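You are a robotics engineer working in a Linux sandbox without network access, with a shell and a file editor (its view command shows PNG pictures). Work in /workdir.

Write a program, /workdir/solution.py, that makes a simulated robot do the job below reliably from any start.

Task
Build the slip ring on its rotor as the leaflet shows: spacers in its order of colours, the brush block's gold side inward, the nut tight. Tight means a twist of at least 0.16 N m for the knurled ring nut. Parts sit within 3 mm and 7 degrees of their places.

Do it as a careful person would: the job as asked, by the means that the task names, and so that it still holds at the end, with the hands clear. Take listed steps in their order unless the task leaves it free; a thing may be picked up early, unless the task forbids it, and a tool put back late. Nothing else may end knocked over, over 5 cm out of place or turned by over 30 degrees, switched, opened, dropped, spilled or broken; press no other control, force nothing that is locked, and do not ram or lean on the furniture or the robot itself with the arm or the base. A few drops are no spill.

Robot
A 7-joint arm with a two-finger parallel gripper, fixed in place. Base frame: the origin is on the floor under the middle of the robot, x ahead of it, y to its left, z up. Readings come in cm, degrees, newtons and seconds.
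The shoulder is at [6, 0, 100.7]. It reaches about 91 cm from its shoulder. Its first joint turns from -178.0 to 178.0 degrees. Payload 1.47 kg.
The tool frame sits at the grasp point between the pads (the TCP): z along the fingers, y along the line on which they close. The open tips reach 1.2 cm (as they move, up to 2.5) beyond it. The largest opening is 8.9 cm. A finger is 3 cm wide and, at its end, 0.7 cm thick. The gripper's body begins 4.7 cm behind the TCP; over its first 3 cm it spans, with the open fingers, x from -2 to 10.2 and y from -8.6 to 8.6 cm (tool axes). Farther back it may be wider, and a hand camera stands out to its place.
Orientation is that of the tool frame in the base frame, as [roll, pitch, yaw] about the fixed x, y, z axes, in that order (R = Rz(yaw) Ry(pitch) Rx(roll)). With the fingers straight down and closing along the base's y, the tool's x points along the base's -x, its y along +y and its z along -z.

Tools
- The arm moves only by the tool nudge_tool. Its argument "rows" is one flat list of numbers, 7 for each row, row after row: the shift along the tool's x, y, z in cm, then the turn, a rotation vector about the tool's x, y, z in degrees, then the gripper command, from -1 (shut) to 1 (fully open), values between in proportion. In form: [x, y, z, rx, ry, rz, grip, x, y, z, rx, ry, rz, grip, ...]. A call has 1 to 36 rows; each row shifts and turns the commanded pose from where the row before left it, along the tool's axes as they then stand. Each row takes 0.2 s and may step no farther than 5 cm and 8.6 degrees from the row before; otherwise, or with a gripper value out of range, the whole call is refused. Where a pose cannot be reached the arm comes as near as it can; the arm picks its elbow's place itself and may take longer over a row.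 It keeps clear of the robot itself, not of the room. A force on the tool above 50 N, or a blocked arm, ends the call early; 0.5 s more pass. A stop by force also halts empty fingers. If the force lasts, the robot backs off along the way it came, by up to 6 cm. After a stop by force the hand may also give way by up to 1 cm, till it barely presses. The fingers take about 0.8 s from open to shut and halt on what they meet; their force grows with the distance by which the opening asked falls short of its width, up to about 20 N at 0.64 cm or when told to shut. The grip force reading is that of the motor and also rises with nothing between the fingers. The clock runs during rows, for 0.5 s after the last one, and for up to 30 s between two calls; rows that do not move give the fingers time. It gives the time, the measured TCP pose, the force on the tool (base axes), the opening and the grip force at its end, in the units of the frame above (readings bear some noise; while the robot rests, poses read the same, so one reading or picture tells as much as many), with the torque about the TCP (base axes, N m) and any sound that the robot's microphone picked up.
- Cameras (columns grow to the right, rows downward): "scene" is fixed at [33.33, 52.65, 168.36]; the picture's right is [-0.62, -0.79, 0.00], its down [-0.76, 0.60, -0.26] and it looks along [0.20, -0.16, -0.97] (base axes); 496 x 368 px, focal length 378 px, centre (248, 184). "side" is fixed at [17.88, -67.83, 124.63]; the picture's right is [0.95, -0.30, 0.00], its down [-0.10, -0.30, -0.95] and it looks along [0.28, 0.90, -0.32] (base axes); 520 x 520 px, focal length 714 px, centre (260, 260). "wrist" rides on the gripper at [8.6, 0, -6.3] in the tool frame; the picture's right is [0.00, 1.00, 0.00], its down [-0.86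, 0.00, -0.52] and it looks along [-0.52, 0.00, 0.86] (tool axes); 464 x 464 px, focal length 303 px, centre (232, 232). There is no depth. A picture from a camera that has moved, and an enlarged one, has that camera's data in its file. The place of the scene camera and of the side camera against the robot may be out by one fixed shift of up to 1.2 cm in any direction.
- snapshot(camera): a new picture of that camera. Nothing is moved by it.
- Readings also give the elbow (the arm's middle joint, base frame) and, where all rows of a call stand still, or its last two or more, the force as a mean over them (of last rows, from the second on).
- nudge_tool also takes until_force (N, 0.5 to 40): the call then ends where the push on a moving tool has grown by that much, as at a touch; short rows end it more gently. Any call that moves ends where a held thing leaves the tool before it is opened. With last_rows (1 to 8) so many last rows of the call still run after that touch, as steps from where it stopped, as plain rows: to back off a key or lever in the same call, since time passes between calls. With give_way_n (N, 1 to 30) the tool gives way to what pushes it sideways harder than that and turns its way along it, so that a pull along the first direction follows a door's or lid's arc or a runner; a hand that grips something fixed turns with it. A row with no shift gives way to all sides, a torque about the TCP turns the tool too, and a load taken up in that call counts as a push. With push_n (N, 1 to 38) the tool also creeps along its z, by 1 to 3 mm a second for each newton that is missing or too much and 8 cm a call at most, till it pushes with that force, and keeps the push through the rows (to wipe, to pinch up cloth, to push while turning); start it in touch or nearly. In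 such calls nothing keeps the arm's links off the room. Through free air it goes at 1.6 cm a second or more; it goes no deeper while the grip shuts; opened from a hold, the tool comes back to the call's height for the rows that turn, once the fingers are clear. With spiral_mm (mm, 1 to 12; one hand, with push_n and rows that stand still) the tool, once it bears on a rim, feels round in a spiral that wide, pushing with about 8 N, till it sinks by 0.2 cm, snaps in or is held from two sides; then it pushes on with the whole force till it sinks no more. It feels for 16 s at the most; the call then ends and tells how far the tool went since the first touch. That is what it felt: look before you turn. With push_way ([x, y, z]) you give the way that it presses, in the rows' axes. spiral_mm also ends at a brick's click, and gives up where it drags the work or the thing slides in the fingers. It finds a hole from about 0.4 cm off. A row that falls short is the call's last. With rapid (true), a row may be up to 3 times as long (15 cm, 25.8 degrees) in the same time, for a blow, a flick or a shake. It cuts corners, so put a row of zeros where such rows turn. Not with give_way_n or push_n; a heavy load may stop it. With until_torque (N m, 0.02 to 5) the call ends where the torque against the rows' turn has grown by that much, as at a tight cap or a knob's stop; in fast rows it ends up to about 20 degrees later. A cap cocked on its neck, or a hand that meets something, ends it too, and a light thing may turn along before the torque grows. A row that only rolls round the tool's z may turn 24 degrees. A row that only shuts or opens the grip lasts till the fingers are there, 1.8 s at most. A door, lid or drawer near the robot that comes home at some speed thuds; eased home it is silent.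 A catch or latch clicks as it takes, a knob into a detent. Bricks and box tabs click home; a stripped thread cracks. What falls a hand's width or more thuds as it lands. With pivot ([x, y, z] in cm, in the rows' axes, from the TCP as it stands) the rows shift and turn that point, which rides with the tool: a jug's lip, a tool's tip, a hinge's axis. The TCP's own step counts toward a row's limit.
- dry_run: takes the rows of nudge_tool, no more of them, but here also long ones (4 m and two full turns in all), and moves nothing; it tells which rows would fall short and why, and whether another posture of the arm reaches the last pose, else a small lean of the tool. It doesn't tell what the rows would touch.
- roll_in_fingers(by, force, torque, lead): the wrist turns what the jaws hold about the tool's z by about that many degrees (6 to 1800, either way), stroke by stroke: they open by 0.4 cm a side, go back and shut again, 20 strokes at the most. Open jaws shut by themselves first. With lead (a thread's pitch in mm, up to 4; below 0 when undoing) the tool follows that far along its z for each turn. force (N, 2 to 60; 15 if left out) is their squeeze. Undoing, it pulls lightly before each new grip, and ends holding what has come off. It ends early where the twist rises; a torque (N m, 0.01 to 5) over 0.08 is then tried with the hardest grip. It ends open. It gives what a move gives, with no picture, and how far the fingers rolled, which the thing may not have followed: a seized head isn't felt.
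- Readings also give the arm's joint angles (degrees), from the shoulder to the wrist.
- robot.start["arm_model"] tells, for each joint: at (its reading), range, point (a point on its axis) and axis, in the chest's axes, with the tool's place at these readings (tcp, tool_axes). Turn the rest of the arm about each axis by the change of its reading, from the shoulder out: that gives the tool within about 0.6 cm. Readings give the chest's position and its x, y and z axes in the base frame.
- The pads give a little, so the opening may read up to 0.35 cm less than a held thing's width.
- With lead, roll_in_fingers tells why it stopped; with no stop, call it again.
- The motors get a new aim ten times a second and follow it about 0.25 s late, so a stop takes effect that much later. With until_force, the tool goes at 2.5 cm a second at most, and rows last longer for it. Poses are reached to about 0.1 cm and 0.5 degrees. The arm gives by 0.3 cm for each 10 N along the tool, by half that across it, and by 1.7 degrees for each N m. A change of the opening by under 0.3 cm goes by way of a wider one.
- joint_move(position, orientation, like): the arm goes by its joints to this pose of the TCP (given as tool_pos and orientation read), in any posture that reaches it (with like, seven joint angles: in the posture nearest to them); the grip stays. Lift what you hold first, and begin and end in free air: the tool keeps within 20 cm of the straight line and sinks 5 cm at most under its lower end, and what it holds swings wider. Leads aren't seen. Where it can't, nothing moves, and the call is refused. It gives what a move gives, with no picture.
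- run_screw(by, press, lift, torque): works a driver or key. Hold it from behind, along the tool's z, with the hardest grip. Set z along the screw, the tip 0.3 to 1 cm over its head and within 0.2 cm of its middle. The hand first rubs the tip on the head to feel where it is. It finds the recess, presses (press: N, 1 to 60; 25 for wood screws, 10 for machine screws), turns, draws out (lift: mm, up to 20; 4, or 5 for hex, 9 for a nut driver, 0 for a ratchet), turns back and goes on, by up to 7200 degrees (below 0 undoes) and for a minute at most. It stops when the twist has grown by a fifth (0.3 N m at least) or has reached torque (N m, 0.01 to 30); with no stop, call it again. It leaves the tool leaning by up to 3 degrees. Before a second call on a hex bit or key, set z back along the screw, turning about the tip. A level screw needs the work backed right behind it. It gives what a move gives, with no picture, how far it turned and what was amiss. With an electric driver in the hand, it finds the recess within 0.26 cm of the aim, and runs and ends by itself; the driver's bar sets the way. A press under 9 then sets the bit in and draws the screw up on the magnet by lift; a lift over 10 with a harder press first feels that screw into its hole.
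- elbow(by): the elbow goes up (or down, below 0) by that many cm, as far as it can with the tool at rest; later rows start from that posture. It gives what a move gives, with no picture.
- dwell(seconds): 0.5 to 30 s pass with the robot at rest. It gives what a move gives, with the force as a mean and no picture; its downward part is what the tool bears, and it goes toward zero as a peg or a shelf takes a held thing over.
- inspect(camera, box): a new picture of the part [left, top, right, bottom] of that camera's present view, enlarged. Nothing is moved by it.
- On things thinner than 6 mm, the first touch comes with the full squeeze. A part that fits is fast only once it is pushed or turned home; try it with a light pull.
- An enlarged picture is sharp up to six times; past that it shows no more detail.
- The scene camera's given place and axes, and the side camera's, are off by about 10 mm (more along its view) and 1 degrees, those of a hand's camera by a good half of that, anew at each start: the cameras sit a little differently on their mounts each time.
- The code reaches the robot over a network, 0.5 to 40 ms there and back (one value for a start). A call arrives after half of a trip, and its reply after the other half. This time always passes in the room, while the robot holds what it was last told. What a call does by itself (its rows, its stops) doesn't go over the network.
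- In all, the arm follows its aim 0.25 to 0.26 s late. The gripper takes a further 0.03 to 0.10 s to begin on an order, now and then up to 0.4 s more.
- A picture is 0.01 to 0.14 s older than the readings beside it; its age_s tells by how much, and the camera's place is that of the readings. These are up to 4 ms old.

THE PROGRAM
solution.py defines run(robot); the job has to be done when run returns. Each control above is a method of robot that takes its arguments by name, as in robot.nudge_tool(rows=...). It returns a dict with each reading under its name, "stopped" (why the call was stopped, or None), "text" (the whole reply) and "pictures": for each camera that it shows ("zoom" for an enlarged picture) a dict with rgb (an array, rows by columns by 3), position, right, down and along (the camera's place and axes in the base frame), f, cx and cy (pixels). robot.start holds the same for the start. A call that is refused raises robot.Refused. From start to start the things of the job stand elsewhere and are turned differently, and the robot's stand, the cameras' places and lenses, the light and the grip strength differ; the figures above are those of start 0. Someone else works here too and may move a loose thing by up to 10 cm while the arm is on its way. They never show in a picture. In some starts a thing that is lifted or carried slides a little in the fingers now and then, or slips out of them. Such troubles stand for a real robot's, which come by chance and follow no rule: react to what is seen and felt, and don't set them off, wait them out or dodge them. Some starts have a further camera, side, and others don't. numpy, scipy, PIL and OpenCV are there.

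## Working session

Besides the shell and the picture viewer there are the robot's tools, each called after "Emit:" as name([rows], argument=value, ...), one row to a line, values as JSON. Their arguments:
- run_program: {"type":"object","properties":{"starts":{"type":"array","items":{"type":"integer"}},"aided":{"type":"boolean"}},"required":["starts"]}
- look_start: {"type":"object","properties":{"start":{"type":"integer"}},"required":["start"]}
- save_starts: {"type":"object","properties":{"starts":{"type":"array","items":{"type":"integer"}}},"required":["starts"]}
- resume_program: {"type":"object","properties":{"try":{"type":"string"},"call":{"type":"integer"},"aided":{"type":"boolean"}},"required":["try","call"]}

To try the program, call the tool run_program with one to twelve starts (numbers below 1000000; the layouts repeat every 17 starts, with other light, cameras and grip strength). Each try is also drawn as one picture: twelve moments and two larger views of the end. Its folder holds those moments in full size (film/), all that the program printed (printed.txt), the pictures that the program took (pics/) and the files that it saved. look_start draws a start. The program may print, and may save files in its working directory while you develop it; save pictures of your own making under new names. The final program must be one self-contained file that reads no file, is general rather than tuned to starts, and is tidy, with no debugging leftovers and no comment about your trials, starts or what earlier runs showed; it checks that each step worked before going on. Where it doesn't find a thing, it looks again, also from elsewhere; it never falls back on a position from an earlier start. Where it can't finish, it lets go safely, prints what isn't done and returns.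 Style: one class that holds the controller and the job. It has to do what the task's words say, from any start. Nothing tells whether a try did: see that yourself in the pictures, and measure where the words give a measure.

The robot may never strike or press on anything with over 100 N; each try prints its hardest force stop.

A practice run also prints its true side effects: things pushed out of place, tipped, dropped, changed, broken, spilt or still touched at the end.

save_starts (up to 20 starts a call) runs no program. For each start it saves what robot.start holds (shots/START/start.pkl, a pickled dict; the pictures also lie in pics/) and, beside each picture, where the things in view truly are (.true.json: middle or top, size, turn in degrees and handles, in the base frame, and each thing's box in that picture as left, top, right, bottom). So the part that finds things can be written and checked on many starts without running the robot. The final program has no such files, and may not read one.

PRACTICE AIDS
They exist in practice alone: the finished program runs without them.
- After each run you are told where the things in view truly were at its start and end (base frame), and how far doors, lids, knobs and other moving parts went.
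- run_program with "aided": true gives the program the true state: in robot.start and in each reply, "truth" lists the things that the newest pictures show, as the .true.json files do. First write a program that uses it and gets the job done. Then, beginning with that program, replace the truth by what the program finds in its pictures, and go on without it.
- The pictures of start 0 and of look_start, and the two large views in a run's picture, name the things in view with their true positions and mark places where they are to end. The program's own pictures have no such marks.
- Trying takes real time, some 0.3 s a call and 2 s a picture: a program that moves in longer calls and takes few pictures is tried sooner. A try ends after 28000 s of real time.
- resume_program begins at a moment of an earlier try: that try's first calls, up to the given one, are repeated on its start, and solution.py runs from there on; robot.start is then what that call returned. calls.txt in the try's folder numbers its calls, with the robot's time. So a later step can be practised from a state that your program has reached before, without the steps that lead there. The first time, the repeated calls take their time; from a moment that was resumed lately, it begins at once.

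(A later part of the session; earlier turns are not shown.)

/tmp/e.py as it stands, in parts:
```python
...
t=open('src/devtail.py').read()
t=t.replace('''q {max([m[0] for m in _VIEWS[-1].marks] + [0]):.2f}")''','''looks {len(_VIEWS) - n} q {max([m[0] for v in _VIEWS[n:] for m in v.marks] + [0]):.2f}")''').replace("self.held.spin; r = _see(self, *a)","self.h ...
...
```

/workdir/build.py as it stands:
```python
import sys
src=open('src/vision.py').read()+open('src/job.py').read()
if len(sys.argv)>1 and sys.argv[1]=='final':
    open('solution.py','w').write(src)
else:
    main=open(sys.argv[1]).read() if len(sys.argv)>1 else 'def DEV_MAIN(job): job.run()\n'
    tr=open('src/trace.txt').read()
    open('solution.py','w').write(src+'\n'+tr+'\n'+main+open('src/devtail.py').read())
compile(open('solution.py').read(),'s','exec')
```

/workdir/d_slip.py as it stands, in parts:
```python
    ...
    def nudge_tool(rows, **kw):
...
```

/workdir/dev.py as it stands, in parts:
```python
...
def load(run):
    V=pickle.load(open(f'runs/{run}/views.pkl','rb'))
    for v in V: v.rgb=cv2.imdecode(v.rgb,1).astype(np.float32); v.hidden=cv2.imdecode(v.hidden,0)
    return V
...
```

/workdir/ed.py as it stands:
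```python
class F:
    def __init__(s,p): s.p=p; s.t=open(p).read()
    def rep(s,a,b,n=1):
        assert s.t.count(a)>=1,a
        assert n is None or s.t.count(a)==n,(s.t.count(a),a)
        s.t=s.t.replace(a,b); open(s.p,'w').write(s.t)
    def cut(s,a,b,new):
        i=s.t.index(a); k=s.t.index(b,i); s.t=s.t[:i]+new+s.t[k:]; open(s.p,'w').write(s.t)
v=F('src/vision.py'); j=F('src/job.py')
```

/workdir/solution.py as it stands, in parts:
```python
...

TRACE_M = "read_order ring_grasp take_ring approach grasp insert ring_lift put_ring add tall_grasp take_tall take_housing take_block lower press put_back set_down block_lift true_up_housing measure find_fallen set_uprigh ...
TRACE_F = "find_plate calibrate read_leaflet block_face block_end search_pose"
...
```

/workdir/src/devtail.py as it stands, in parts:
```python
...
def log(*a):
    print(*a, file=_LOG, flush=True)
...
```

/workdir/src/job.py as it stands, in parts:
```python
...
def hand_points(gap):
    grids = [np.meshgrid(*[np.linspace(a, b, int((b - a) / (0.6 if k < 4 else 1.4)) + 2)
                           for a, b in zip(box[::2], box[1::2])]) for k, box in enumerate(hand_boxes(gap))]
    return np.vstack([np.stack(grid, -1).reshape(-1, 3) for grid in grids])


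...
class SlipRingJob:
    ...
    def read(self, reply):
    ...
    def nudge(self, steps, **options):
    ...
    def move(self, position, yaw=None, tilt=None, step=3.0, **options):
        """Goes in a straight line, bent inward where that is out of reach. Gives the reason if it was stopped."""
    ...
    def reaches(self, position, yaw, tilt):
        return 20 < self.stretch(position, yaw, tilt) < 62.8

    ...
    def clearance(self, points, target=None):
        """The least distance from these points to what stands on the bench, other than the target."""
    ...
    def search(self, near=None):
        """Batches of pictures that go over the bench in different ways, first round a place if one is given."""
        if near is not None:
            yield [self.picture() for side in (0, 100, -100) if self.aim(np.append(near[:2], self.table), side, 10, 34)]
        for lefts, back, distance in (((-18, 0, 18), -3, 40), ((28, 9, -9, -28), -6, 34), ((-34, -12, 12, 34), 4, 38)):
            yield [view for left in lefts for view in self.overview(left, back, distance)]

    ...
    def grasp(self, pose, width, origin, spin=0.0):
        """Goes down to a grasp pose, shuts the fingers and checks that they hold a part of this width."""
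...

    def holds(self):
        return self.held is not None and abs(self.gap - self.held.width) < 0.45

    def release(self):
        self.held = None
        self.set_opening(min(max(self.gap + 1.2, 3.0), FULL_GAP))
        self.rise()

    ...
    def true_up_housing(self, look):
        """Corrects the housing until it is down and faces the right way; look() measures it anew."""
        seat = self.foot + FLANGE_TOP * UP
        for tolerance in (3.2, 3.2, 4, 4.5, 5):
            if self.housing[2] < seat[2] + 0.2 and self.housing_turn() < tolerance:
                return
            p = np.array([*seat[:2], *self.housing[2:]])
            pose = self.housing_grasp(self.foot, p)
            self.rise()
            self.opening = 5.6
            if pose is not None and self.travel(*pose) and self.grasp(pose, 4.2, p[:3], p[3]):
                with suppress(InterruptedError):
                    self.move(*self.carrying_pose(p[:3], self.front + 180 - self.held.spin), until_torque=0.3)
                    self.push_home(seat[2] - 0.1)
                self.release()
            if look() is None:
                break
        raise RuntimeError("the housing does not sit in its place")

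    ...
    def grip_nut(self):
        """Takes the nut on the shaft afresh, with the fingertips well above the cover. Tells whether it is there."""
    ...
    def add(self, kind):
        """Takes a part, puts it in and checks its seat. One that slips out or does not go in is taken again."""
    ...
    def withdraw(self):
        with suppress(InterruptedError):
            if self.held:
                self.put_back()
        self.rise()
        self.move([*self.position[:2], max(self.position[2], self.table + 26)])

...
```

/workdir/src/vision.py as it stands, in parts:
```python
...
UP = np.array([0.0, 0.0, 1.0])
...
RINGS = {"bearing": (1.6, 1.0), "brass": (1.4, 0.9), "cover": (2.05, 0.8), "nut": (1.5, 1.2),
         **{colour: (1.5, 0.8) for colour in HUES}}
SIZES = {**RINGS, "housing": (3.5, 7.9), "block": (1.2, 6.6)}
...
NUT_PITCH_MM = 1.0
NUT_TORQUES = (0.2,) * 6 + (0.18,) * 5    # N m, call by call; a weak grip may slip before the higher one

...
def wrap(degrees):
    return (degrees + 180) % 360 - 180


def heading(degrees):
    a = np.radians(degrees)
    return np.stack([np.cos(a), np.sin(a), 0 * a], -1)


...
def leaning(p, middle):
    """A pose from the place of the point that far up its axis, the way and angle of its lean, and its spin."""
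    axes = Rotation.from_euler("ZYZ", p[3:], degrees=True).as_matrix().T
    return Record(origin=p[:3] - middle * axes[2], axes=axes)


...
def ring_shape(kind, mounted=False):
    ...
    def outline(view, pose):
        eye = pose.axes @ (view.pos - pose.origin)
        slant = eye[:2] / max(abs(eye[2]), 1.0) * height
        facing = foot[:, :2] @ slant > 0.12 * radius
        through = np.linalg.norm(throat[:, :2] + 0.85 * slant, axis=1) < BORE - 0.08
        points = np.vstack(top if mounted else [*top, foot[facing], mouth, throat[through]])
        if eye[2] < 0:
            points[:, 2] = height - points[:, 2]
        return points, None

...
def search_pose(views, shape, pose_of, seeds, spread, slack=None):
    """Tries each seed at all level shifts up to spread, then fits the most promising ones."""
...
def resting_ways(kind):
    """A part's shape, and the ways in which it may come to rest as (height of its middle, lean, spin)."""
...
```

View /workdir/v/a.png

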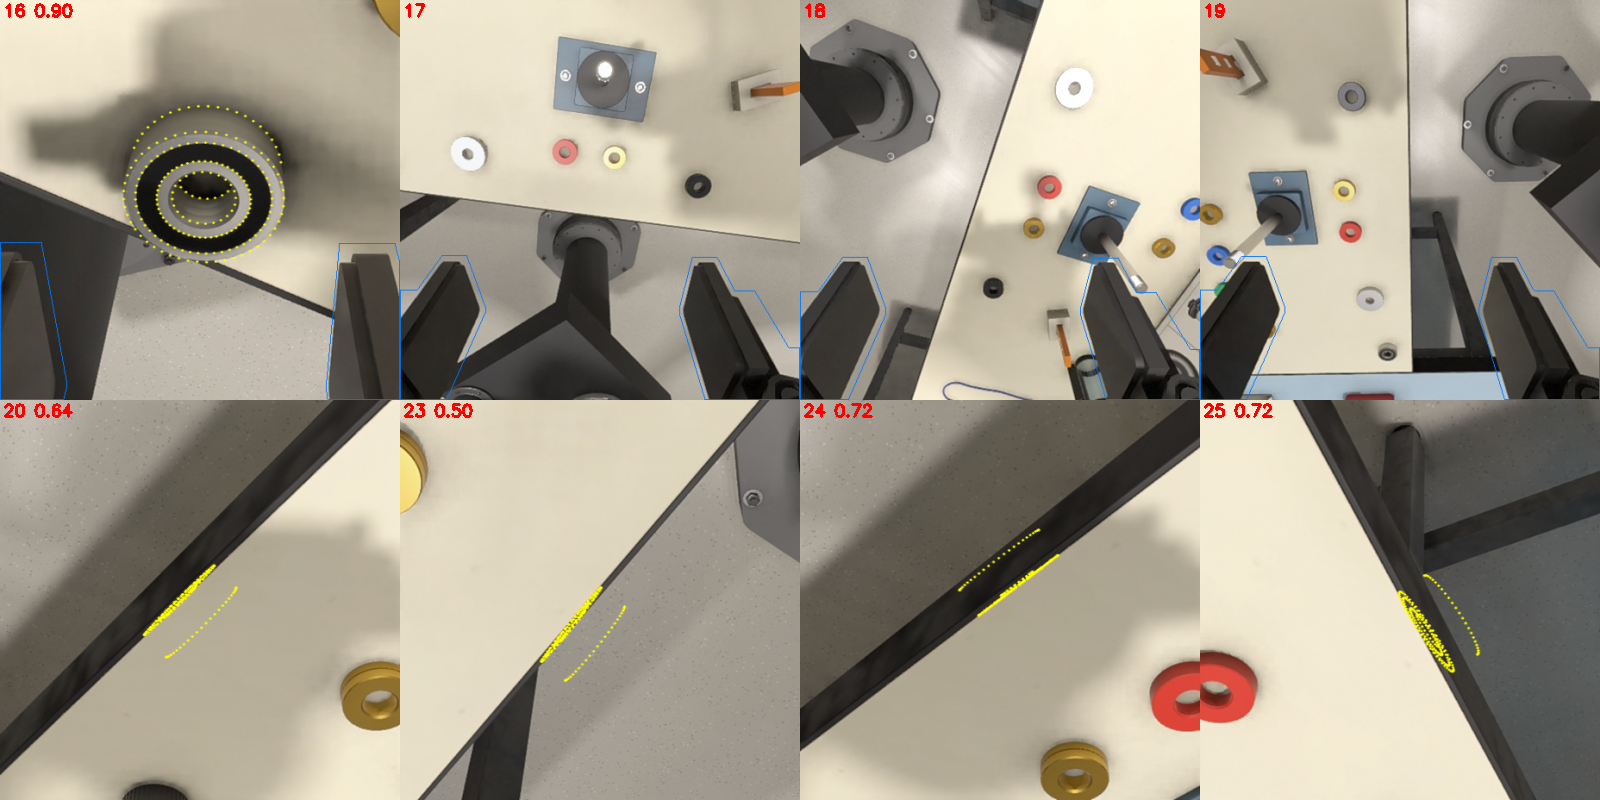

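```bash
cd /workdir && grep -c "grasp.*False" runs/029_start412/log.txt; grep -B2 "^find_fallen" runs/029_start412/log.txt | grep search_pose | cut -c1-100; cat > slips.py <<'E'
import re,glob,numpy as np,sys
for run in [r for a in sys.argv[1:] for r in sorted(glob.glob(f'runs/{a}*'))]:
    L=open(run+'/log.txt').read().split('\n')
    m=re.search(r'END foot \[([^\]]*)\] front (\S+)','\n'.join(L)); foot=np.array(m[1].split(),float); a=np.radians(float(m[2]))
    A=np.array([[np.cos(a),np.sin(a)],[-np.sin(a),np.cos(a)]]); loc=lambda p:(A@(np.array(p[:2])-foot[:2])).round(0)
    held=None
    for i,l in enumerate(L):
        m=re.match(r'take_\w+\(<kind=(\w+) at=\[([^\]]*)\]>\) -> True',l)
        if m: held=(m[1],np.array(m[2].split(),float),i)
        if l.startswith(('add(','put_ring','put_back')): held=None
        m=re.search(r'#\d+ nudge.* t(\S+) \[([^\]]*)\].* gap(\S+)',l)
        if m and held and (float(m[3])<0.5 or 'left the tool' in l or 'thud' in l):
            pos=np.array(m[2].split(','),float); found=None
            for k in L[i:]:
                n=re.match(r'find_fallen',k)
                q=re.match(r'search_pose\(\) -> \(\[([^\]]*)\], (\S+)\)',k)
                if q: last=(np.array(q[1].split(),float),q[2])
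                if n: found=last; break
                if k.startswith('add('): break
            print(run[5:],held[0],'from',loc(held[1]),'slip at',loc(pos),round(pos[2]-foot[2]),'->',found and (loc(found[0]),'lean',round(found[0][4]),found[1]))
            held=None
E
python3 slips.py 025 026 028 029
```

```text
5
search_pose() -> ([26.96 35.23 75.57 45.41 63.41  0.  ], 0.72)
search_pose() -> ([33.73 28.36 75.65 44.45 61.9  -0.  ], 0.72)
search_pose() -> ([34.12 27.97 75.82 45.01 62.38 -0.  ], 0.73)
search_pose() -> ([35.79 26.6  75.41 45.01 67.05  0.  ], 0.81)
search_pose() -> ([37.85 24.36 75.58 44.79 63.55  0.  ], 0.74)
search_pose() -> ([44.94 46.16 74.64 45.09 67.19  0.  ], 0.81)
025_start200 purple from [ 10. -27.] slip at [ 0. -0.] 17 -> (array([-1., -8.]), 'lean', -1, '0.96')
025_start200 green from [11. -8.] slip at [12. -9.] 15 -> (array([15., -6.]), 'lean', -2, '0.74')
025_start203 nut from [-4. 13.] slip at [-1.  1.] 17 -> (array([-4., 12.]), 'lean', 3, '0.81')
026_start303 red from [-10.  -7.] slip at [-11.  -7.] 17 -> (array([-10.,  -7.]), 'lean', 2, '0.99')
026_start303 red from [-10.  -7.] slip at [-10.  -7.] 17 -> (array([-10.,  -7.]), 'lean', 1, '0.99')
026_start303 brass from [  9. -15.] slip at [  9. -15.] 17 -> (array([  6., -15.]), 'lean', -2, '0.99')
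026_start304 brass from [10.  6.] slip at [10.  6.] 17 -> (array([10.,  6.]), 'lean', 1, '0.98')
026_start304 brass from [11.  1.] slip at [-0.  0.] 17 -> (array([ 6., -0.]), 'lean', 2, '0.99')
026_start307 brass from [5. 9.] slip at [1. 1.] 17 -> (array([ 3., 12.]), 'lean', 90, '0.97')
026_start307 brass from [13. -3.] slip at [ 1. -0.] 17 -> (array([ 5., -1.]), 'lean', 1, '0.96')
026_start307 bearing from [-5. 29.] slip at [-5. 29.] 16 -> (array([ 2., 25.]), 'lean', 2, '0.93')
026_start307 nut from [ -3. -10.] slip at [ 0. -0.] 17 -> (array([ -2., -11.]), 'lean', -3, '0.85')
026_start308 blue from [7. 9.] slip at [8. 9.] 17 -> (array([7., 9.]), 'lean', -2, '0.96')
026_start308 cover from [  3. -28.] slip at [  4. -28.] 13 -> (array([  3., -28.]), 'lean', -1, '0.85')
026_start311 housing from [ -7. -15.] slip at [-3. -7.] 21 -> (array([ -3., -23.]), 'lean', 90, '0.58')
028_start303 brass from [ 8. 16.] slip at [ 8. 16.] 14 -> (array([ 7., 15.]), 'lean', 2, '0.96')
028_start303 cover from [ -7. -27.] slip at [ -6. -27.] 17 -> (array([ -7., -27.]), 'lean', 1, '0.91')
028_start315 purple from [  4. -13.] slip at [  4. -13.] 17 -> (array([  3., -12.]), 'lean', -1, '0.99')
028_start317 red from [10. 27.] slip at [2. 4.] 17 -> (array([ 6., 16.]), 'lean', 0, '0.88')
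028_start317 purple from [-9. 14.] slip at [-9. 14.] 17 -> (array([-7., 15.]), 'lean', 0, '0.93')
028_start317 brass from [-1. 17.] slip at [0. 0.] 17 -> (array([ 0., 16.]), 'lean', -1, '0.93')
028_start337 brass from [ 8. 16.] slip at [-0. -0.] 17 -> (array([ 5., 10.]), 'lean', 1, '0.98')
028_start337 bearing from [11. 27.] slip at [10. 23.] 17 -> (array([11., 27.]), 'lean', -2, '0.95')
029_start406 housing from [ -6. -25.] slip at [ -6. -24.] 21 -> (array([ -6., -25.]), 'lean', 0, '0.59')
029_start406 cover from [ -9. -15.] slip at [ -9. -15.] 14 -> (array([-10., -15.]), 'lean', 0, '0.90')
029_start410 bearing from [-11. -13.] slip at [-11. -13.] 15 -> (array([-11., -13.]), 'lean', 1, '0.94')
029_start410 purple from [ 9. -7.] slip at [10. -7.] 14 -> (array([11., -7.]), 'lean', -1, '0.96')
029_start410 bearing from [ 4. 26.] slip at [ 4. 26.] 17 -> (array([ 4., 25.]), 'lean', -2, '0.93')
029_start410 nut from [ -5. -26.] slip at [ -5. -26.] 14 -> (array([ -7., -30.]), 'lean', 4, '0.94')
029_start411 brass from [-5. 19.] slip at [-1.  4.] 17 -> (array([-3., 14.]), 'lean', 2, '0.98')
029_start411 bearing from [-6. 31.] slip at [-2.  9.] 17 -> (array([-3., 19.]), 'lean', 1, '0.94')
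029_start412 bearing from [-14.  -1.] slip at [-14.  -1.] 17 -> (array([-18.,   3.]), 'lean', 63, '0.72')
```

```bash
cd /workdir && cp -r src src_old5 && cat > e1.py <<'E'
from dev import *
import re,glob
def cases(run,kinds=None):
    V=load(run); L=open(f'runs/{run}/log.txt').read().split('\n'); seen=[]; out=[]
    for i,l in enumerate(L):
        m=re.search(r'inspect view(\d+)$',l)
        if m: seen.append(int(m[1]))
        if l.startswith('find_fallen'):
            kind=re.match(r'find_fallen\((\w+)',l)[1]
            ml=[x for x in L[:i] if x.startswith('measure')][-1]; at=np.array(re.search(r'\[([^\]]*)\]',ml)[1].split(),float); n=ml.count('<>')-1
            old=[x for x in L[:i] if x.startswith('search_pose')][-1]
            if kind in RINGS: out.append((kind,at,[V[k] for k in seen[-n:]],old))
    return out
for run in sys.argv[1:]:
    for kind,at,views,old in cases(run):
        lean=float(re.search(r'\[([^\]]*)\]',old)[1].split()[4])
        if abs(lean)<12: continue
        shape,rests=resting_ways(kind); half=SIZES[kind][1]/2; table=views[0].state['foot'][2]
        seeds=[[*at[:2],table+h,way,lean,spin] for h,lean,spin in rests for way in range(0,360,15)]
        p,q=search_pose(views,shape,lambda p:leaning(p,half),seeds,1.3,[1,1,.3,10,5,10])
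        print(run,kind,len(views),p.round(1),round(q,2),'| old',old[18:],flush=True)
E
python3 - <<'E'
from ed import *
v.rep('''        points = np.vstack(top if mounted else [*top, foot[facing], mouth, throat[through]])
''','''        points = np.vstack(top if mounted else [*top, foot[facing], mouth, throat[through]])
        if abs(eye[2]) < 0.25 * np.linalg.norm(eye):    # seen edge on, the circles on its face merge into one line
            points = np.vstack([rim[facing], foot[facing]])
''')
E
python3 e1.py 029_start412 026_start307 $(cd runs; ls -d 021* 020*) 2>&1 | tail -40
```

```text
029_start412 bearing 2 [28.1 34.  75.6 43.2 59.4 -0. ] 0.55 | old [26.96 35.23 75.57 45.41 63.41  0.  ], 0.72)
029_start412 bearing 2 [34.4 27.6 75.9 44.2 65.4 -0. ] 0.62 | old [33.73 28.36 75.65 44.45 61.9  -0.  ], 0.72)
029_start412 bearing 2 [34.8 27.9 75.1 44.9 69.3  0. ] 0.65 | old [34.12 27.97 75.82 45.01 62.38 -0.  ], 0.73)
029_start412 bearing 2 [35.5 26.6 75.9 43.8 65.5 -0. ] 0.58 | old [35.79 26.6  75.41 45.01 67.05  0.  ], 0.81)
029_start412 bearing 2 [38.  23.9 75.6 44.7 63.6 -0. ] 0.67 | old [37.85 24.36 75.58 44.79 63.55  0.  ], 0.74)
029_start412 bearing 2 [44.3 45.6 75.9 35.4 59.2 -0. ] 0.44 | old [44.94 46.16 74.64 45.09 67.19  0.  ], 0.81)
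026_start307 brass 2 [ 31.6  45.5  75.4 313.8  90.2   0. ] 0.97 | old [ 31.61  45.46  75.35 313.85  90.24   0.03], 0.97)
Traceback (most recent call last):
  File "/workdir/e1.py", line 15, in <module>
    for kind,at,views,old in cases(run):
                             ~~~~~^^^^^
  File "/workdir/e1.py", line 4, in cases
    V=load(run); L=open(f'runs/{run}/log.txt').read().split('\n'); seen=[]; out=[]
  File "/workdir/dev.py", line 18, in load
    V=pickle.load(open(f'runs/{run}/views.pkl','rb'))
                  ~~~~^^^^^^^^^^^^^^^^^^^^^^^^^^^^^^
FileNotFoundError: [Errno 2] No such file or directory: 'runs/020_start106/views.pkl'
```

```bash
cd /workdir && R=$(cd runs; for d in 019* 02[0-4]*; do [ -f $d/views.pkl ] && echo $d; done); (timeout 500 python3 e1.py $(echo $R | tr ' ' '\n' | awk 'NR%2') > o1.txt 2>&1 & timeout 500 python3 e1.py $(echo $R | tr ' ' '\n' | awk 'NR%2==0') > o2.txt 2>&1; wait); cat o1.txt o2.txt | sed -E 's/\[[^]]* ([-0-9.]+) +([-0-9.]+) *\]/lean \1/g' | cut -c1-110 | head -50
```

```text
(no output)
```

```bash
cd /workdir && ls runs/*/views.pkl | cut -d/ -f2 | tr '\n' ' '; grep -l "^find_fallen" runs/*/log.txt | cut -d/ -f2 | tr '\n' ' '; cat d_slip.py | head -50
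```

```text
007_start0 008_start0 009_start0 010_start0 010_start4 011_start1 011_start2 011_start3 011_start5 011_start6 011_start7 012_start100 012_start101 012_start107 012_start115 013_start103 013_start107 013_start109 013_start110 013_start111 013_start113 014_start103 014_start111 015_start107 015_start111 015_start113 016_start109 016_start111 016_start113 017_start111 017_start113 018_start10 019_start102 019_start104 019_start105 019_start111 019_start112 019_start113 022_start129 025_start200 025_start202 025_start203 025_start204 025_start205 025_start209 025_start211 025_start212 026_start301 026_start302 026_start303 026_start304 026_start305 026_start306 026_start307 026_start308 026_start309 026_start310 026_start311 026_start312 027_start303 028_start303 028_start304 028_start313 028_start314 028_start315 028_start316 028_start317 028_start320 028_start321 028_start337 028_start338 028_start354 029_start401 029_start402 029_start403 029_start404 029_start405 029_start406 029_start407 029_start408 029_start409 029_start410 029_start411 029_start412 014_start103 014_start107 014_start111 015_start107 015_start111 015_start113 016_start109 016_start111 016_start113 017_start109 017_start111 017_start113 019_start104 019_start111 020_start106 020_start108 020_start114 020_start116 021_start118 021_start120 021_start124 021_start129 023_start129 024_start124 025_start200 025_start203 026_start303 026_start304 026_start307 026_start308 026_start311 028_start303 028_start315 028_start317 028_start337 029_start406 029_start410 029_start411 029_start412 def DEV_MAIN(job):
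    rng = np.random.default_rng(int(abs(job.robot.start["pictures"]["wrist"]["rgb"].sum())) + SEED)
    real = job.robot._r.nudge_tool
    state = Record(held=None, fuse=None, count={})
    class R:
        def __getattr__(s, n): return getattr(job_robot, n)
    job_robot = job.robot._r
    def nudge_tool(rows, **kw):
        if job.held is not state.held:
            state.held = job.held; state.fuse = None
            if job.held and job.held.thing is not None:
                k = job.held.thing.kind
                if rng.random() < CHANCE.get(k, CHANCE["ring"]) and state.count.get(k, 0) < 1: state.fuse = rng.uniform(0.35, 1.0) * 16; state.kind = k
        rows = list(rows); n = len(rows) // 7
        if job.held and state.fuse is not None and not kw:
            if state.fuse < n - 1:
                k = int(state.fuse); state.fuse = None; state.count[state.kind] = state.count.get(state.kind, 0) + 1
                rows = (rows + [0, 0, 0, 0, 0, 0, -1] * 7)[:7 * min(36, k + 9)]
                for i in (k, k + 1): rows[7 * i + 6] = 2 * (job.gap + 1.5) / FULL_GAP - 1
                log("==== SLIP", state.kind, "row", k, "of", n, "from", job.position)
            elif job.position[2] < job.table + 12 or n > 2: state.fuse = max(state.fuse - n, 0)
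        return real(rows=rows, **kw)
    r = R(); r.nudge_tool = nudge_tool; job.robot._r = r
    job.run()
SEED = 0
CHANCE = dict(ring=0.6, housing=0.9, block=0.9)
```

```bash
cd /workdir && R=$(cd runs; for d in 015* 016* 017* 019*; do [ -f $d/views.pkl ] && echo $d; done); sed -i 's/    for kind,at,views,old in cases(run):/    try: C=cases(run)\n    except Exception as e: print(run,"skip",repr(e)[:50]); continue\n    for kind,at,views,old in C:/' e1.py; (timeout 500 python3 e1.py $(echo $R | tr ' ' '\n' | awk 'NR%2') > o1.txt 2>&1 & timeout 500 python3 e1.py $(echo $R | tr ' ' '\n' | awk 'NR%2==0') > o2.txt 2>&1; wait); cat o1.txt o2.txt | sed -E 's/\[[^]]* ([-0-9.]+) +([-0-9.]+) *\]/lean \1/g' | cut -c1-110 | head -40
```

```text
015_start107 nut 2 lean 91.3 0.94 | old lean 91.32, 0.94)
015_start107 brass 2 lean 91.2 0.91 | old lean 89.23, 0.87)
015_start113 nut 2 lean 88.4 0.87 | old lean 91.57, 0.86)
```

```bash
cd /workdir && python3 - <<'E'
from ed import *
j.rep('''    def holds(self):''','''    def leave_edge(self):
        """Brings a part that was taken near the bench's front edge farther in, on a slant where there is room."""
        inward = (self.foot - self.position) @ heading(self.front) - 6
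        if inward < 3:
            return
        self.move(self.position + 2.5 * UP, step=0.5)
        rim = self.held.origin @ self.axes + SIZES[self.held.thing.kind][0] * heading(np.arange(0, 360, 30))
        body = self.position + np.vstack([rim, hand_points(self.gap) @ self.axes])
        for way in inward * heading(self.front + np.array([0, 35, -35])) + 4 * UP:
            room = min(self.clearance(body + share * way) for share in (0.25, 0.5, 0.75, 1))
            if room > 1.2 and self.reaches(self.position + way, self.yaw, self.tilt):
                self.move(self.position + way, step=1.5)
                return

    def holds(self):''')
j.rep('''            with suppress(InterruptedError):
                if not put(kind):''','''            with suppress(InterruptedError):
                self.leave_edge()
                if not put(kind):''')
E
sed -i 's/ retrieve draw_clear"/ retrieve draw_clear leave_edge"/' src/trace.txt
cat > d_tight.py <<'E'
def DEV_MAIN(job):
    job.run()
    if len(job.done) == 13:
        job.stack -= 1.2; r = job.robot._r; last = {}
        def angle():
            for cam in ("wrist", "scene"):
                for t in r.snapshot(camera=cam)["truth"]:
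                    for k in ("knurled ring nut", "slip ring rotor"):
                        if t["name"] == k: last[k] = [v for n, v in t.items() if "turn" in n][0]
            return last["knurled ring nut"] - last["slip ring rotor"]
        if job.grip_nut():
            a0 = angle()
            job.read(r.roll_in_fingers(by=-32, force=60)); job.grip_nut()
            def tz(): return np.mean([r.dwell(seconds=0.5)["ft_torque"][2] for _ in range(6)])
            out = []
            for k in range(22):
                out.append((wrap(a0 - angle()), tz()))
                rep = r.nudge_tool(rows=[0, 0, 0, 0, 0, 2.2, -1, 0, 0, 0, 0, 0, 0, -1])
            job.read(rep)
            log("CURVE", [(round(float(a), 1), round(float(t), 3)) for a, t in out])
        job.release(); job.withdraw()
E
python3 -c "
import json,glob
f=glob.glob('shots/0/**/*.true.json',recursive=True)[0]; d=json.load(open(f)); print(str(d)[:600])"; python3 build.py d_tight.py
```

```text
{'time_s': 0.0, 'things': [{'name': 'ball bearing', 'centre': [48.5, 54.0, 74.5], 'size': [3.2, 3.2, 1.0], 'yaw': -68.0, 'tilt': 0, 'foot_top_z': [74.0, 75.0], 'box': [358, 283, 379, 297]}, {'name': 'red spacer', 'centre': [56.3, 52.7, 74.4], 'size': [3.0, 3.0, 0.8], 'yaw': -137.0, 'tilt': 0, 'foot_top_z': [74.0, 74.8], 'box': [343, 316, 353, 330]}, {'name': 'brass contact ring', 'centre': [58.9, 45.4, 74.4], 'size': [2.8, 2.8, 0.9], 'yaw': 113.0, 'tilt': 0, 'foot_top_z': [74.0, 74.9], 'box': [303, 326, 318, 340]}, {'name': 'purple spacer', 'centre': [46.4, 30.5, 74.4], 'size': [3.0, 3.0, 0.8]
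```

```bash
cd /workdir && python3 - <<'E'
s=open('d_tight.py').read()
s=s.replace('''for t in r.snapshot(camera=cam)["truth"]:''','''T = r.snapshot(camera=cam)["truth"]
                for t in (T["things"] if isinstance(T, dict) else T):''').replace('''[v for n, v in t.items() if "turn" in n][0]''','t["yaw"]').replace('("wrist", "scene")','("wrist",)').replace('last = {}','last = {"slip ring rotor": 0}')
s=s.replace('            a0 = angle()','            a0 = angle(); log("LAST", last)')
open('d_tight.py','w').write(s)
E
python3 build.py d_tight.py; sed -n 1,14p d_tight.py
```

```text
def DEV_MAIN(job):
    job.run()
    if len(job.done) == 13:
        job.stack -= 1.2; r = job.robot._r; last = {"slip ring rotor": 0}
        def angle():
            for cam in ("wrist",):
                T = r.snapshot(camera=cam)["truth"]
                for t in (T["things"] if isinstance(T, dict) else T):
                    for k in ("knurled ring nut", "slip ring rotor"):
                        if t["name"] == k: last[k] = t["yaw"]
            return last["knurled ring nut"] - last["slip ring rotor"]
        if job.grip_nut():
            a0 = angle(); log("LAST", last)
            job.read(r.roll_in_fingers(by=-32, force=60)); job.grip_nut()
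```

Emit:
run_program(starts=[401,406,412,410], aided=true)

```text
start 401: the program ran to its end; ended at 923 s after 523 calls; force stops 0; side effects: none; picture: runs/030_start401/film.png
truly, at the start (base frame, cm): ball bearing middle [34.5, -21.3, 74.5], turned 152.0 degrees; red spacer middle [28.7, -33.1, 74.4], turned 154.0 degrees; brass contact ring middle [37.7, -41.9, 74.4], turned -91.0 degrees; purple spacer middle [20.2, -36.4, 74.4], turned -46.0 degrees; brass contact ring middle [22.6, -31.0, 74.4], turned 123.0 degrees; green spacer middle [41.9, -36.3, 74.4], turned -100.0 degrees; brass contact ring middle [51.3, -29.1, 74.4], turned -59.0 degrees; blue spacer middle [46.8, -23.1, 74.4], turned 33.0 degrees; ball bearing middle [15.1, -43.5, 74.5], turned -54.0 degrees; clear housing middle [33.5, -53.8, 77.9], turned -85.0 degrees; orange brush block middle [17.7, -50.7, 77.7], turned -173.0 degrees; end cover middle [6.7, -60.9, 74.4], turned -32.0 degrees; knurled ring nut middle [5.9, -52.7, 74.6], turned 9.0 degrees; slip ring rotor middle [27.9, -44.9, 80.4], turned -135.0 degrees; leaflet middle [44.7, -65.2, 87.3], turned -133.0 degrees; brush stand middle [17.7, -50.7, 74.9], turned -173.0 degrees
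truly, at the end (base frame, cm): ball bearing middle [28.0, -44.9, 83.7], turned 123.0 degrees; red spacer middle [27.9, -44.9, 77.8], turned 143.0 degrees; brass contact ring middle [27.9, -44.9, 80.3], turned -154.0 degrees; purple spacer middle [27.9, -44.9, 79.5], turned -32.0 degrees; brass contact ring middle [27.9, -44.9, 78.6], turned 152.0 degrees; green spacer middle [27.9, -44.9, 81.1], turned -121.0 degrees; brass contact ring middle [27.9, -44.9, 82.0], turned -91.0 degrees; blue spacer middle [27.9, -44.9, 82.8], turned -3.0 degrees; ball bearing middle [27.9, -44.9, 76.9], turned 97.0 degrees; clear housing middle [27.6, -44.5, 80.3], turned -137.0 degrees; orange brush block middle [26.2, -43.0, 80.5], turned -137.0 degrees; end cover middle [28.0, -44.9, 84.7], turned -9.0 degrees; knurled ring nut middle [27.9, -44.9, 85.8], turned 41.0 degrees; slip ring rotor middle [27.9, -44.9, 80.4], turned -137.0 degrees; brush stand middle [17.8, -50.7, 74.9], turned -173.0 degrees; leaflet middle [44.7, -65.2, 87.3], turned -133.0 degrees
The slip ring is built and its nut is tight.

start 406: the program ran to its end; ended at 925 s after 522 calls; force stops 0; side effects: none; picture: runs/030_start406/film.png
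truly, at the start (base frame, cm): ball bearing middle [50.4, 51.5, 74.5], turned 4.0 degrees; red spacer middle [40.1, 49.6, 74.4], turned 85.0 degrees; brass contact ring middle [54.6, 46.5, 74.4], turned 70.0 degrees; purple spacer middle [34.2, 45.3, 74.4], turned 112.0 degrees; brass contact ring middle [27.0, 40.6, 74.4], turned -160.0 degrees; green spacer middle [42.9, 32.4, 74.4], turned 48.0 degrees; brass contact ring middle [59.2, 43.8, 74.4], turned 135.0 degrees; blue spacer middle [66.5, 36.2, 74.4], turned -150.0 degrees; ball bearing middle [40.2, 40.8, 74.5], turned -32.0 degrees; clear housing middle [64.3, 12.9, 77.9], turned -73.0 degrees; orange brush block middle [73.7, 29.0, 77.7], turned -13.0 degrees; end cover middle [55.8, 17.8, 74.4], turned 26.0 degrees; knurled ring nut middle [48.2, 26.2, 74.6], turned 131.0 degrees; scrap tray middle [15.9, 59.0, 75.4], turned -45.0 degrees; black clamp knob middle [4.6, 68.9, 83.2], turned -45.0 degrees
truly, at the end (base frame, cm): ball bearing middle [52.0, 35.0, 83.7], turned -68.0 degrees; red spacer middle [52.0, 35.0, 77.8], turned 72.0 degrees; brass contact ring middle [52.0, 35.0, 78.6], turned 119.0 degrees; purple spacer middle [52.0, 35.0, 79.5], turned 88.0 degrees; brass contact ring middle [52.0, 35.0, 82.0], turned 174.0 degrees; green spacer middle [52.0, 35.0, 81.1], turned 22.0 degrees; brass contact ring middle [52.0, 35.0, 80.3], turned -179.0 degrees; blue spacer middle [52.0, 35.0, 82.8], turned -116.0 degrees; ball bearing middle [52.0, 35.0, 76.9], turned -48.0 degrees; clear housing middle [51.6, 34.5, 80.3], turned -45.0 degrees; orange brush block middle [50.1, 33.1, 80.5], turned -45.0 degrees; end cover middle [52.0, 35.0, 84.7], turned 42.0 degrees; knurled ring nut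 middle [52.0, 35.0, 85.8], turned -77.0 degrees; slip ring rotor middle [52.0, 35.0, 80.4], turned -47.0 degrees; leaflet middle [72.0, 52.7, 87.3], turned -43.0 degrees; brush stand middle [73.7, 29.0, 74.9], turned -13.0 degrees
The slip ring is built and its nut is tight.

start 412: the program ran to its end; ended at 978 s after 544 calls; force stops 0; side effects: none; picture: runs/030_start412/film.png
truly, at the start (base frame, cm): ball bearing middle [14.5, 55.2, 74.5], turned -157.0 degrees; red spacer middle [33.1, 42.2, 74.4], turned -121.0 degrees; brass contact ring middle [37.5, 38.1, 74.4], turned 111.0 degrees; purple spacer middle [34.2, 70.8, 74.4], turned 17.0 degrees; brass contact ring middle [31.7, 65.1, 74.4], turned -67.0 degrees; green spacer middle [40.3, 62.7, 74.4], turned -16.0 degrees; brass contact ring middle [48.2, 52.8, 74.4], turned -60.0 degrees; blue spacer middle [44.1, 57.8, 74.4], turned -145.0 degrees; ball bearing middle [32.0, 34.9, 74.5], turned -160.0 degrees; clear housing middle [65.3, 35.3, 77.9], turned 8.0 degrees; orange brush block middle [54.2, 34.9, 77.7], turned -21.0 degrees; end cover middle [23.7, 48.9, 74.4], turned 60.0 degrees; knurled ring nut middle [43.8, 28.9, 74.6], turned -147.0 degrees; blue lead middle [66.5, 17.0, 74.2]; brush stand middle [54.2, 34.9, 74.9], turned -21.0 degrees; slip ring rotor middle [41.4, 45.6, 80.4], turned -45.0 degrees
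truly, at the end (base frame, cm): ball bearing middle [41.4, 45.6, 83.7], turned 171.0 degrees; red spacer middle [41.4, 45.6, 77.8], turned 157.0 degrees; brass contact ring middle [41.4, 45.6, 80.3], turned -49.0 degrees; purple spacer middle [41.4, 45.6, 79.5], turned 20.0 degrees; brass contact ring middle [41.4, 45.6, 82.0], turned -79.0 degrees; green spacer middle [41.4, 45.6, 81.1], turned -61.0 degrees; brass contact ring middle [41.4, 45.6, 78.6], turned -127.0 degrees; blue spacer middle [41.3, 45.6, 82.8], turned 166.0 degrees; ball bearing middle [41.4, 45.6, 76.9], turned 172.0 degrees; clear housing middle [41.0, 45.3, 80.3], turned -48.0 degrees; orange brush block middle [39.5, 43.9, 80.5], turned -48.0 degrees; end cover middle [41.4, 45.6, 84.7], turned 40.0 degrees; knurled ring nut middle [41.4, 45.6, 85.8], turned -135.0 degrees; slip ring rotor middle [41.4, 45.6, 80.4], turned -47.0 degrees; brush stand middle [54.1, 34.9, 74.9], turned -21.0 degrees; leaflet middle [60.7, 63.5, 87.3], turned -45.0 degrees
The slip ring is built and its nut is tight.

start 410: the program ran to its end; ended at 1319 s after 624 calls; force stops 0; side effects: none; picture: runs/030_start410/film.png
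truly, at the start (base frame, cm): ball bearing middle [25.9, 59.2, 74.5], turned 94.0 degrees; red spacer middle [25.4, 40.0, 74.4], turned -141.0 degrees; brass contact ring middle [33.2, 46.4, 74.4], turned -157.0 degrees; purple spacer middle [53.2, 39.9, 74.4], turned -168.0 degrees; brass contact ring middle [29.8, 51.5, 74.4], turned -120.0 degrees; green spacer middle [22.5, 45.3, 74.4], turned -83.0 degrees; brass contact ring middle [34.7, 54.9, 74.4], turned 116.0 degrees; blue spacer middle [40.1, 50.4, 74.4], turned -2.0 degrees; ball bearing middle [43.0, 21.9, 74.5], turned -102.0 degrees; clear housing middle [61.2, 34.6, 77.9], turned -44.0 degrees; orange brush block middle [52.6, 25.5, 77.7], turned -54.0 degrees; end cover middle [63.9, 20.9, 74.4], turned -8.0 degrees; knurled ring nut middle [55.8, 16.5, 74.6], turned 162.0 degrees; scrap tray middle [5.3, 62.6, 75.4], turned -45.0 degrees; black clamp knob middle [-6.0, 72.5, 83.2], turned -45.0 degrees
truly, at the end (base frame, cm): ball bearing middle [41.3, 38.5, 83.7], turned 77.0 degrees; red spacer middle [41.4, 38.5, 77.8], turned -177.0 degrees; brass contact ring middle [41.4, 38.5, 78.6], turned 148.0 degrees; purple spacer middle [41.4, 38.5, 79.5], turned 135.0 degrees; brass contact ring middle [41.4, 38.5, 82.0], turned -140.0 degrees; green spacer middle [41.4, 38.5, 81.1], turned -109.0 degrees; brass contact ring middle [41.4, 38.5, 80.3], turned 99.0 degrees; blue spacer middle [41.4, 38.5, 82.8], turned -7.0 degrees; ball bearing middle [41.4, 38.5, 76.9], turned -113.0 degrees; clear housing middle [40.9, 38.2, 80.3], turned -47.0 degrees; orange brush block middle [39.4, 36.8, 80.5], turned -46.0 degrees; end cover middle [41.4, 38.6, 84.7], turned 38.0 degrees; knurled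 ring nut middle [41.4, 38.5, 85.8], turned -167.0 degrees; slip ring rotor middle [41.4, 38.5, 80.4], turned -47.0 degrees; brush stand middle [52.7, 25.4, 74.9], turned -54.0 degrees; leaflet middle [60.7, 57.9, 87.3], turned -45.0 degrees
The slip ring is built and its nut is tight.
```

```bash
cd /workdir; grep -h "LAST" runs/030*/log.txt; python3 - <<'E'
import glob,numpy as np
for f in sorted(glob.glob('/workdir/runs/030*/log.txt')):
    c=np.array(eval([l for l in open(f) if l.startswith('CURVE')][0][6:]))
    print(f[-16:-8],' '.join(f'{a:.0f}:{abs(t):.2f}' for a,t in c))
E
N=9 python3 lg.py 030 | cut -c1-160; python3 slips.py 030
```

```text
LAST {'slip ring rotor': -136.0, 'knurled ring nut': 44.0}
LAST {'slip ring rotor': -44.0, 'knurled ring nut': -73.0}
LAST {'slip ring rotor': -45.0, 'knurled ring nut': -165.0}
LAST {'slip ring rotor': -44.0, 'knurled ring nut': -126.0}
start401 -29:0.01 -29:0.00 -28:0.00 -26:0.01 -24:0.00 -22:0.01 -20:0.01 -18:0.00 -16:0.03 -14:0.04 -11:0.09 -9:0.07 -8:0.12 -6:0.15 -5:0.16 -4:0.16 -3:0.16 -2:0.20 0:0.19 1:0.21 2:0.23 2:0.15
start406 1:0.00 1:0.02 1:0.10 1:0.12 1:0.20 1:0.17 1:0.15 1:0.11 1:0.09 1:0.10 1:0.16 1:0.18 1:0.15 1:0.15 1:0.12 1:0.12 1:0.15 1:0.17 1:0.16 1:0.17 1:0.13 1:0.10
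start410 -1:0.00 0:0.23 0:0.19 0:0.17 0:0.21 0:0.23 0:0.23 0:0.26 0:0.24 0:0.19 0:0.17 0:0.14 0:0.17 0:0.18 0:0.25 0:0.17 0:0.20 0:0.18 0:0.16 1:0.22 1:0.23 1:0.20
start412 -4:0.00 -4:0.19 -3:0.21 -2:0.22 -1:0.26 1:0.28 1:0.27 3:0.27 5:0.27 6:0.25 6:0.20 6:0.17 6:0.19 6:0.22 6:0.28 6:0.27 6:0.26 6:0.22 6:0.20 6:0.20 6:0.26 6:0.27
== 030_start401 ok turns -0.1 -0.1 -0.2
== 030_start406 ok turns 0.9 2.0 2.0
== 030_start410 ok turns 0.3 -0.4 0.0
 L69 v17 HELD bearing True [-0.05 -0.01  3.13] moved [-0.01 -0.01  0.5 ] tilt -0.1 (-0.0) spin -0.0 looks 1 q 0.96
 L77 v17 #47 nudge n4 {'push_n': 8, 'spiral_mm': 3, } t112.9 [41.14, 38.63, 81.67] [178.6, -0.2, 46.8] gap3.19 the tool went since the first touch: [
 L184 v28 #103 nudge n8  t193.8 [53.28, 40.03, 90.85] [-180.0, 0.1, 110.4] gap0.02 stopped in row 8: the held thing left the tool; the commanded pose 
 L192 v31 NEW purple [53.16 40.88] 2.6
 L462 v62 #249 nudge n12  t444.2 [41.48, 38.45, 95.24] [179.8, 0.1, 45.2] gap0.01 heard: thud stopped in row 1: the held thing left the tool; the comm
 L469 v64 measure(<>, [41.39 38.51 80.07]) -> (None, (<>, <>))
 L487 v71 measure(<>, [46.41 39.19 75.37]) -> (None, (<>, <>, <>, <>))
 L499 v75 measure(<>, [44.83 35.44 75.37]) -> (None, (<>, <>, <>, <>))
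 L549 v84 NEW housing [25.95 52.26] 1.7
== 030_start412 ok turns 1.4 -0.0 -1.1
 L184 v30 grasp(([34.39 70.9  77.05], 48.46, 20), 3.00) -> False
 L185 v30 take_ring(<purple at=[34.25 70.74 74.12]>) -> False
 L190 v31 NEW purple [37.63 76.89] 0.8
 L198 v33 take_ring(<purple at=[34.25 70.74 74.12]>) -> False
 L244 v38 NEW housing [39.11 31.93] 0.5
 L350 v48 #187 nudge n4 {'push_n': 8, 'spiral_mm': 3, } t353.1 [41.07, 45.61, 84.39] [179.5, -5.2, 51.1] gap2.77 the tool went since the first touch: 
030_start410 purple from [ 9. -7.] slip at [ 9. -7.] 17 -> (array([10., -7.]), 'lean', -1, '0.95')
030_start410 housing from [ 12. -17.] slip at [ 0. -0.] 21 -> (array([  3., -18.]), 'lean', 90, '0.65')
```

```bash
cd /workdir && python3 - <<'E'
from ed import *
v.rep('NUT_TORQUES = (0.2,) * 6 + (0.18,) * 5 ','NUT_TORQUES = (0.2,) * 6 + (0.18,) * 3 + (0.17,) * 2 ')
E
python3 build.py final; python3 -m pyflakes solution.py 2>&1 | head; awk 'length>120{print FILENAME":"FNR": "length}' src/vision.py src/job.py | tr '\n' ' '; echo; python3 - <<'E'
import ast,re
s=open('/workdir/solution.py').read(); t=ast.parse(s)
names=[n.name for n in ast.walk(t) if isinstance(n,ast.FunctionDef)]+[x.id for n in t.body if isinstance(n,ast.Assign) for x in ast.walk(n) if isinstance(x,ast.Name) and isinstance(x.ctx,ast.Store)]
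print([n for n in names if len(re.findall(r'\b'+n+r'\b',s))<2], len(s.split('\n')))
E
awk 'length>120{print FNR": "$0}' src/vision.py src/job.py
```

```text
python3.13: No module named pyflakes
src/vision.py:63: 121 src/vision.py:366: 122 src/vision.py:492: 128 src/vision.py:560: 121 src/job.py:152: 126 src/job.py:329: 122 src/job.py:373: 121 src/job.py:479: 121 src/job.py:594: 121 src/job.py:630: 126 src/job.py:652: 126 src/job.py:915: 128 src/job.py:963: 134 
['__init__'] 1676
63:     """A pose from x, y, z and yaw; two more angles tip it about its x and y, at the height where tall parts are held."""
366:     fits = [fit_pose(views, shape, pose_of, start, reaches, slack) for _, start in sorted(tried, key=lambda t: -t[0])[:4]]
492:     return [Record(kind="housing", top=places[spot], score=float(score[spot]), view=view) for spot in peaks(score, 0.2, 24)[:4]]
560:     fit = least_squares(misses, least_squares(misses, start, loss="soft_l1", f_scale=0.1).x, loss="cauchy", f_scale=0.04)
152:         """Goes up and across above the parts, drawn in where it would sweep a leaflet, to stay over the position or at it."""
329:         for turn, left, distance in ((-20, -4, 45), (20, -4, 45), (-30, 0, 50), (30, -8, 50), (-10, -8, 40), (10, 0, 40)):
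373:         self.things = [other for other in self.things if other is not thing and not (alike and other.kind == thing.kind)]
479:         """One look at the held part. Gives the quality of the fit, then the part's origin, spin and tilt in the hand."""
594:         xy, quality = search_pose([view], ring_shape(thing.kind), lambda p: upright(*p, self.table), [thing.at[:2]], 0.8)
630:             fits = [fit_pose([view], ring_shape(kind, True), standing, seat + lift * UP, (0.15, 0.1, 0.06), [0.03, 0.03, 0.3])
652:         covering = np.concatenate([post(2.8, 1.8, FLANGE_TOP), post(1.7, 0, self.stack), post(0.7, 0, SHAFT_TOP)]) + self.foot
915:         options = [(abs(tilt) + lean * abs(heading(turn)[1]) + 150 * (upright_tilt(way + turn, tilt) is None), way + turn, tilt)
963:         for at in sorted(spots, key=lambda at: 0.1 * abs(np.linalg.norm(at - self.shoulder) - 62) - min(self.clearance(at[None]), 7)):
```

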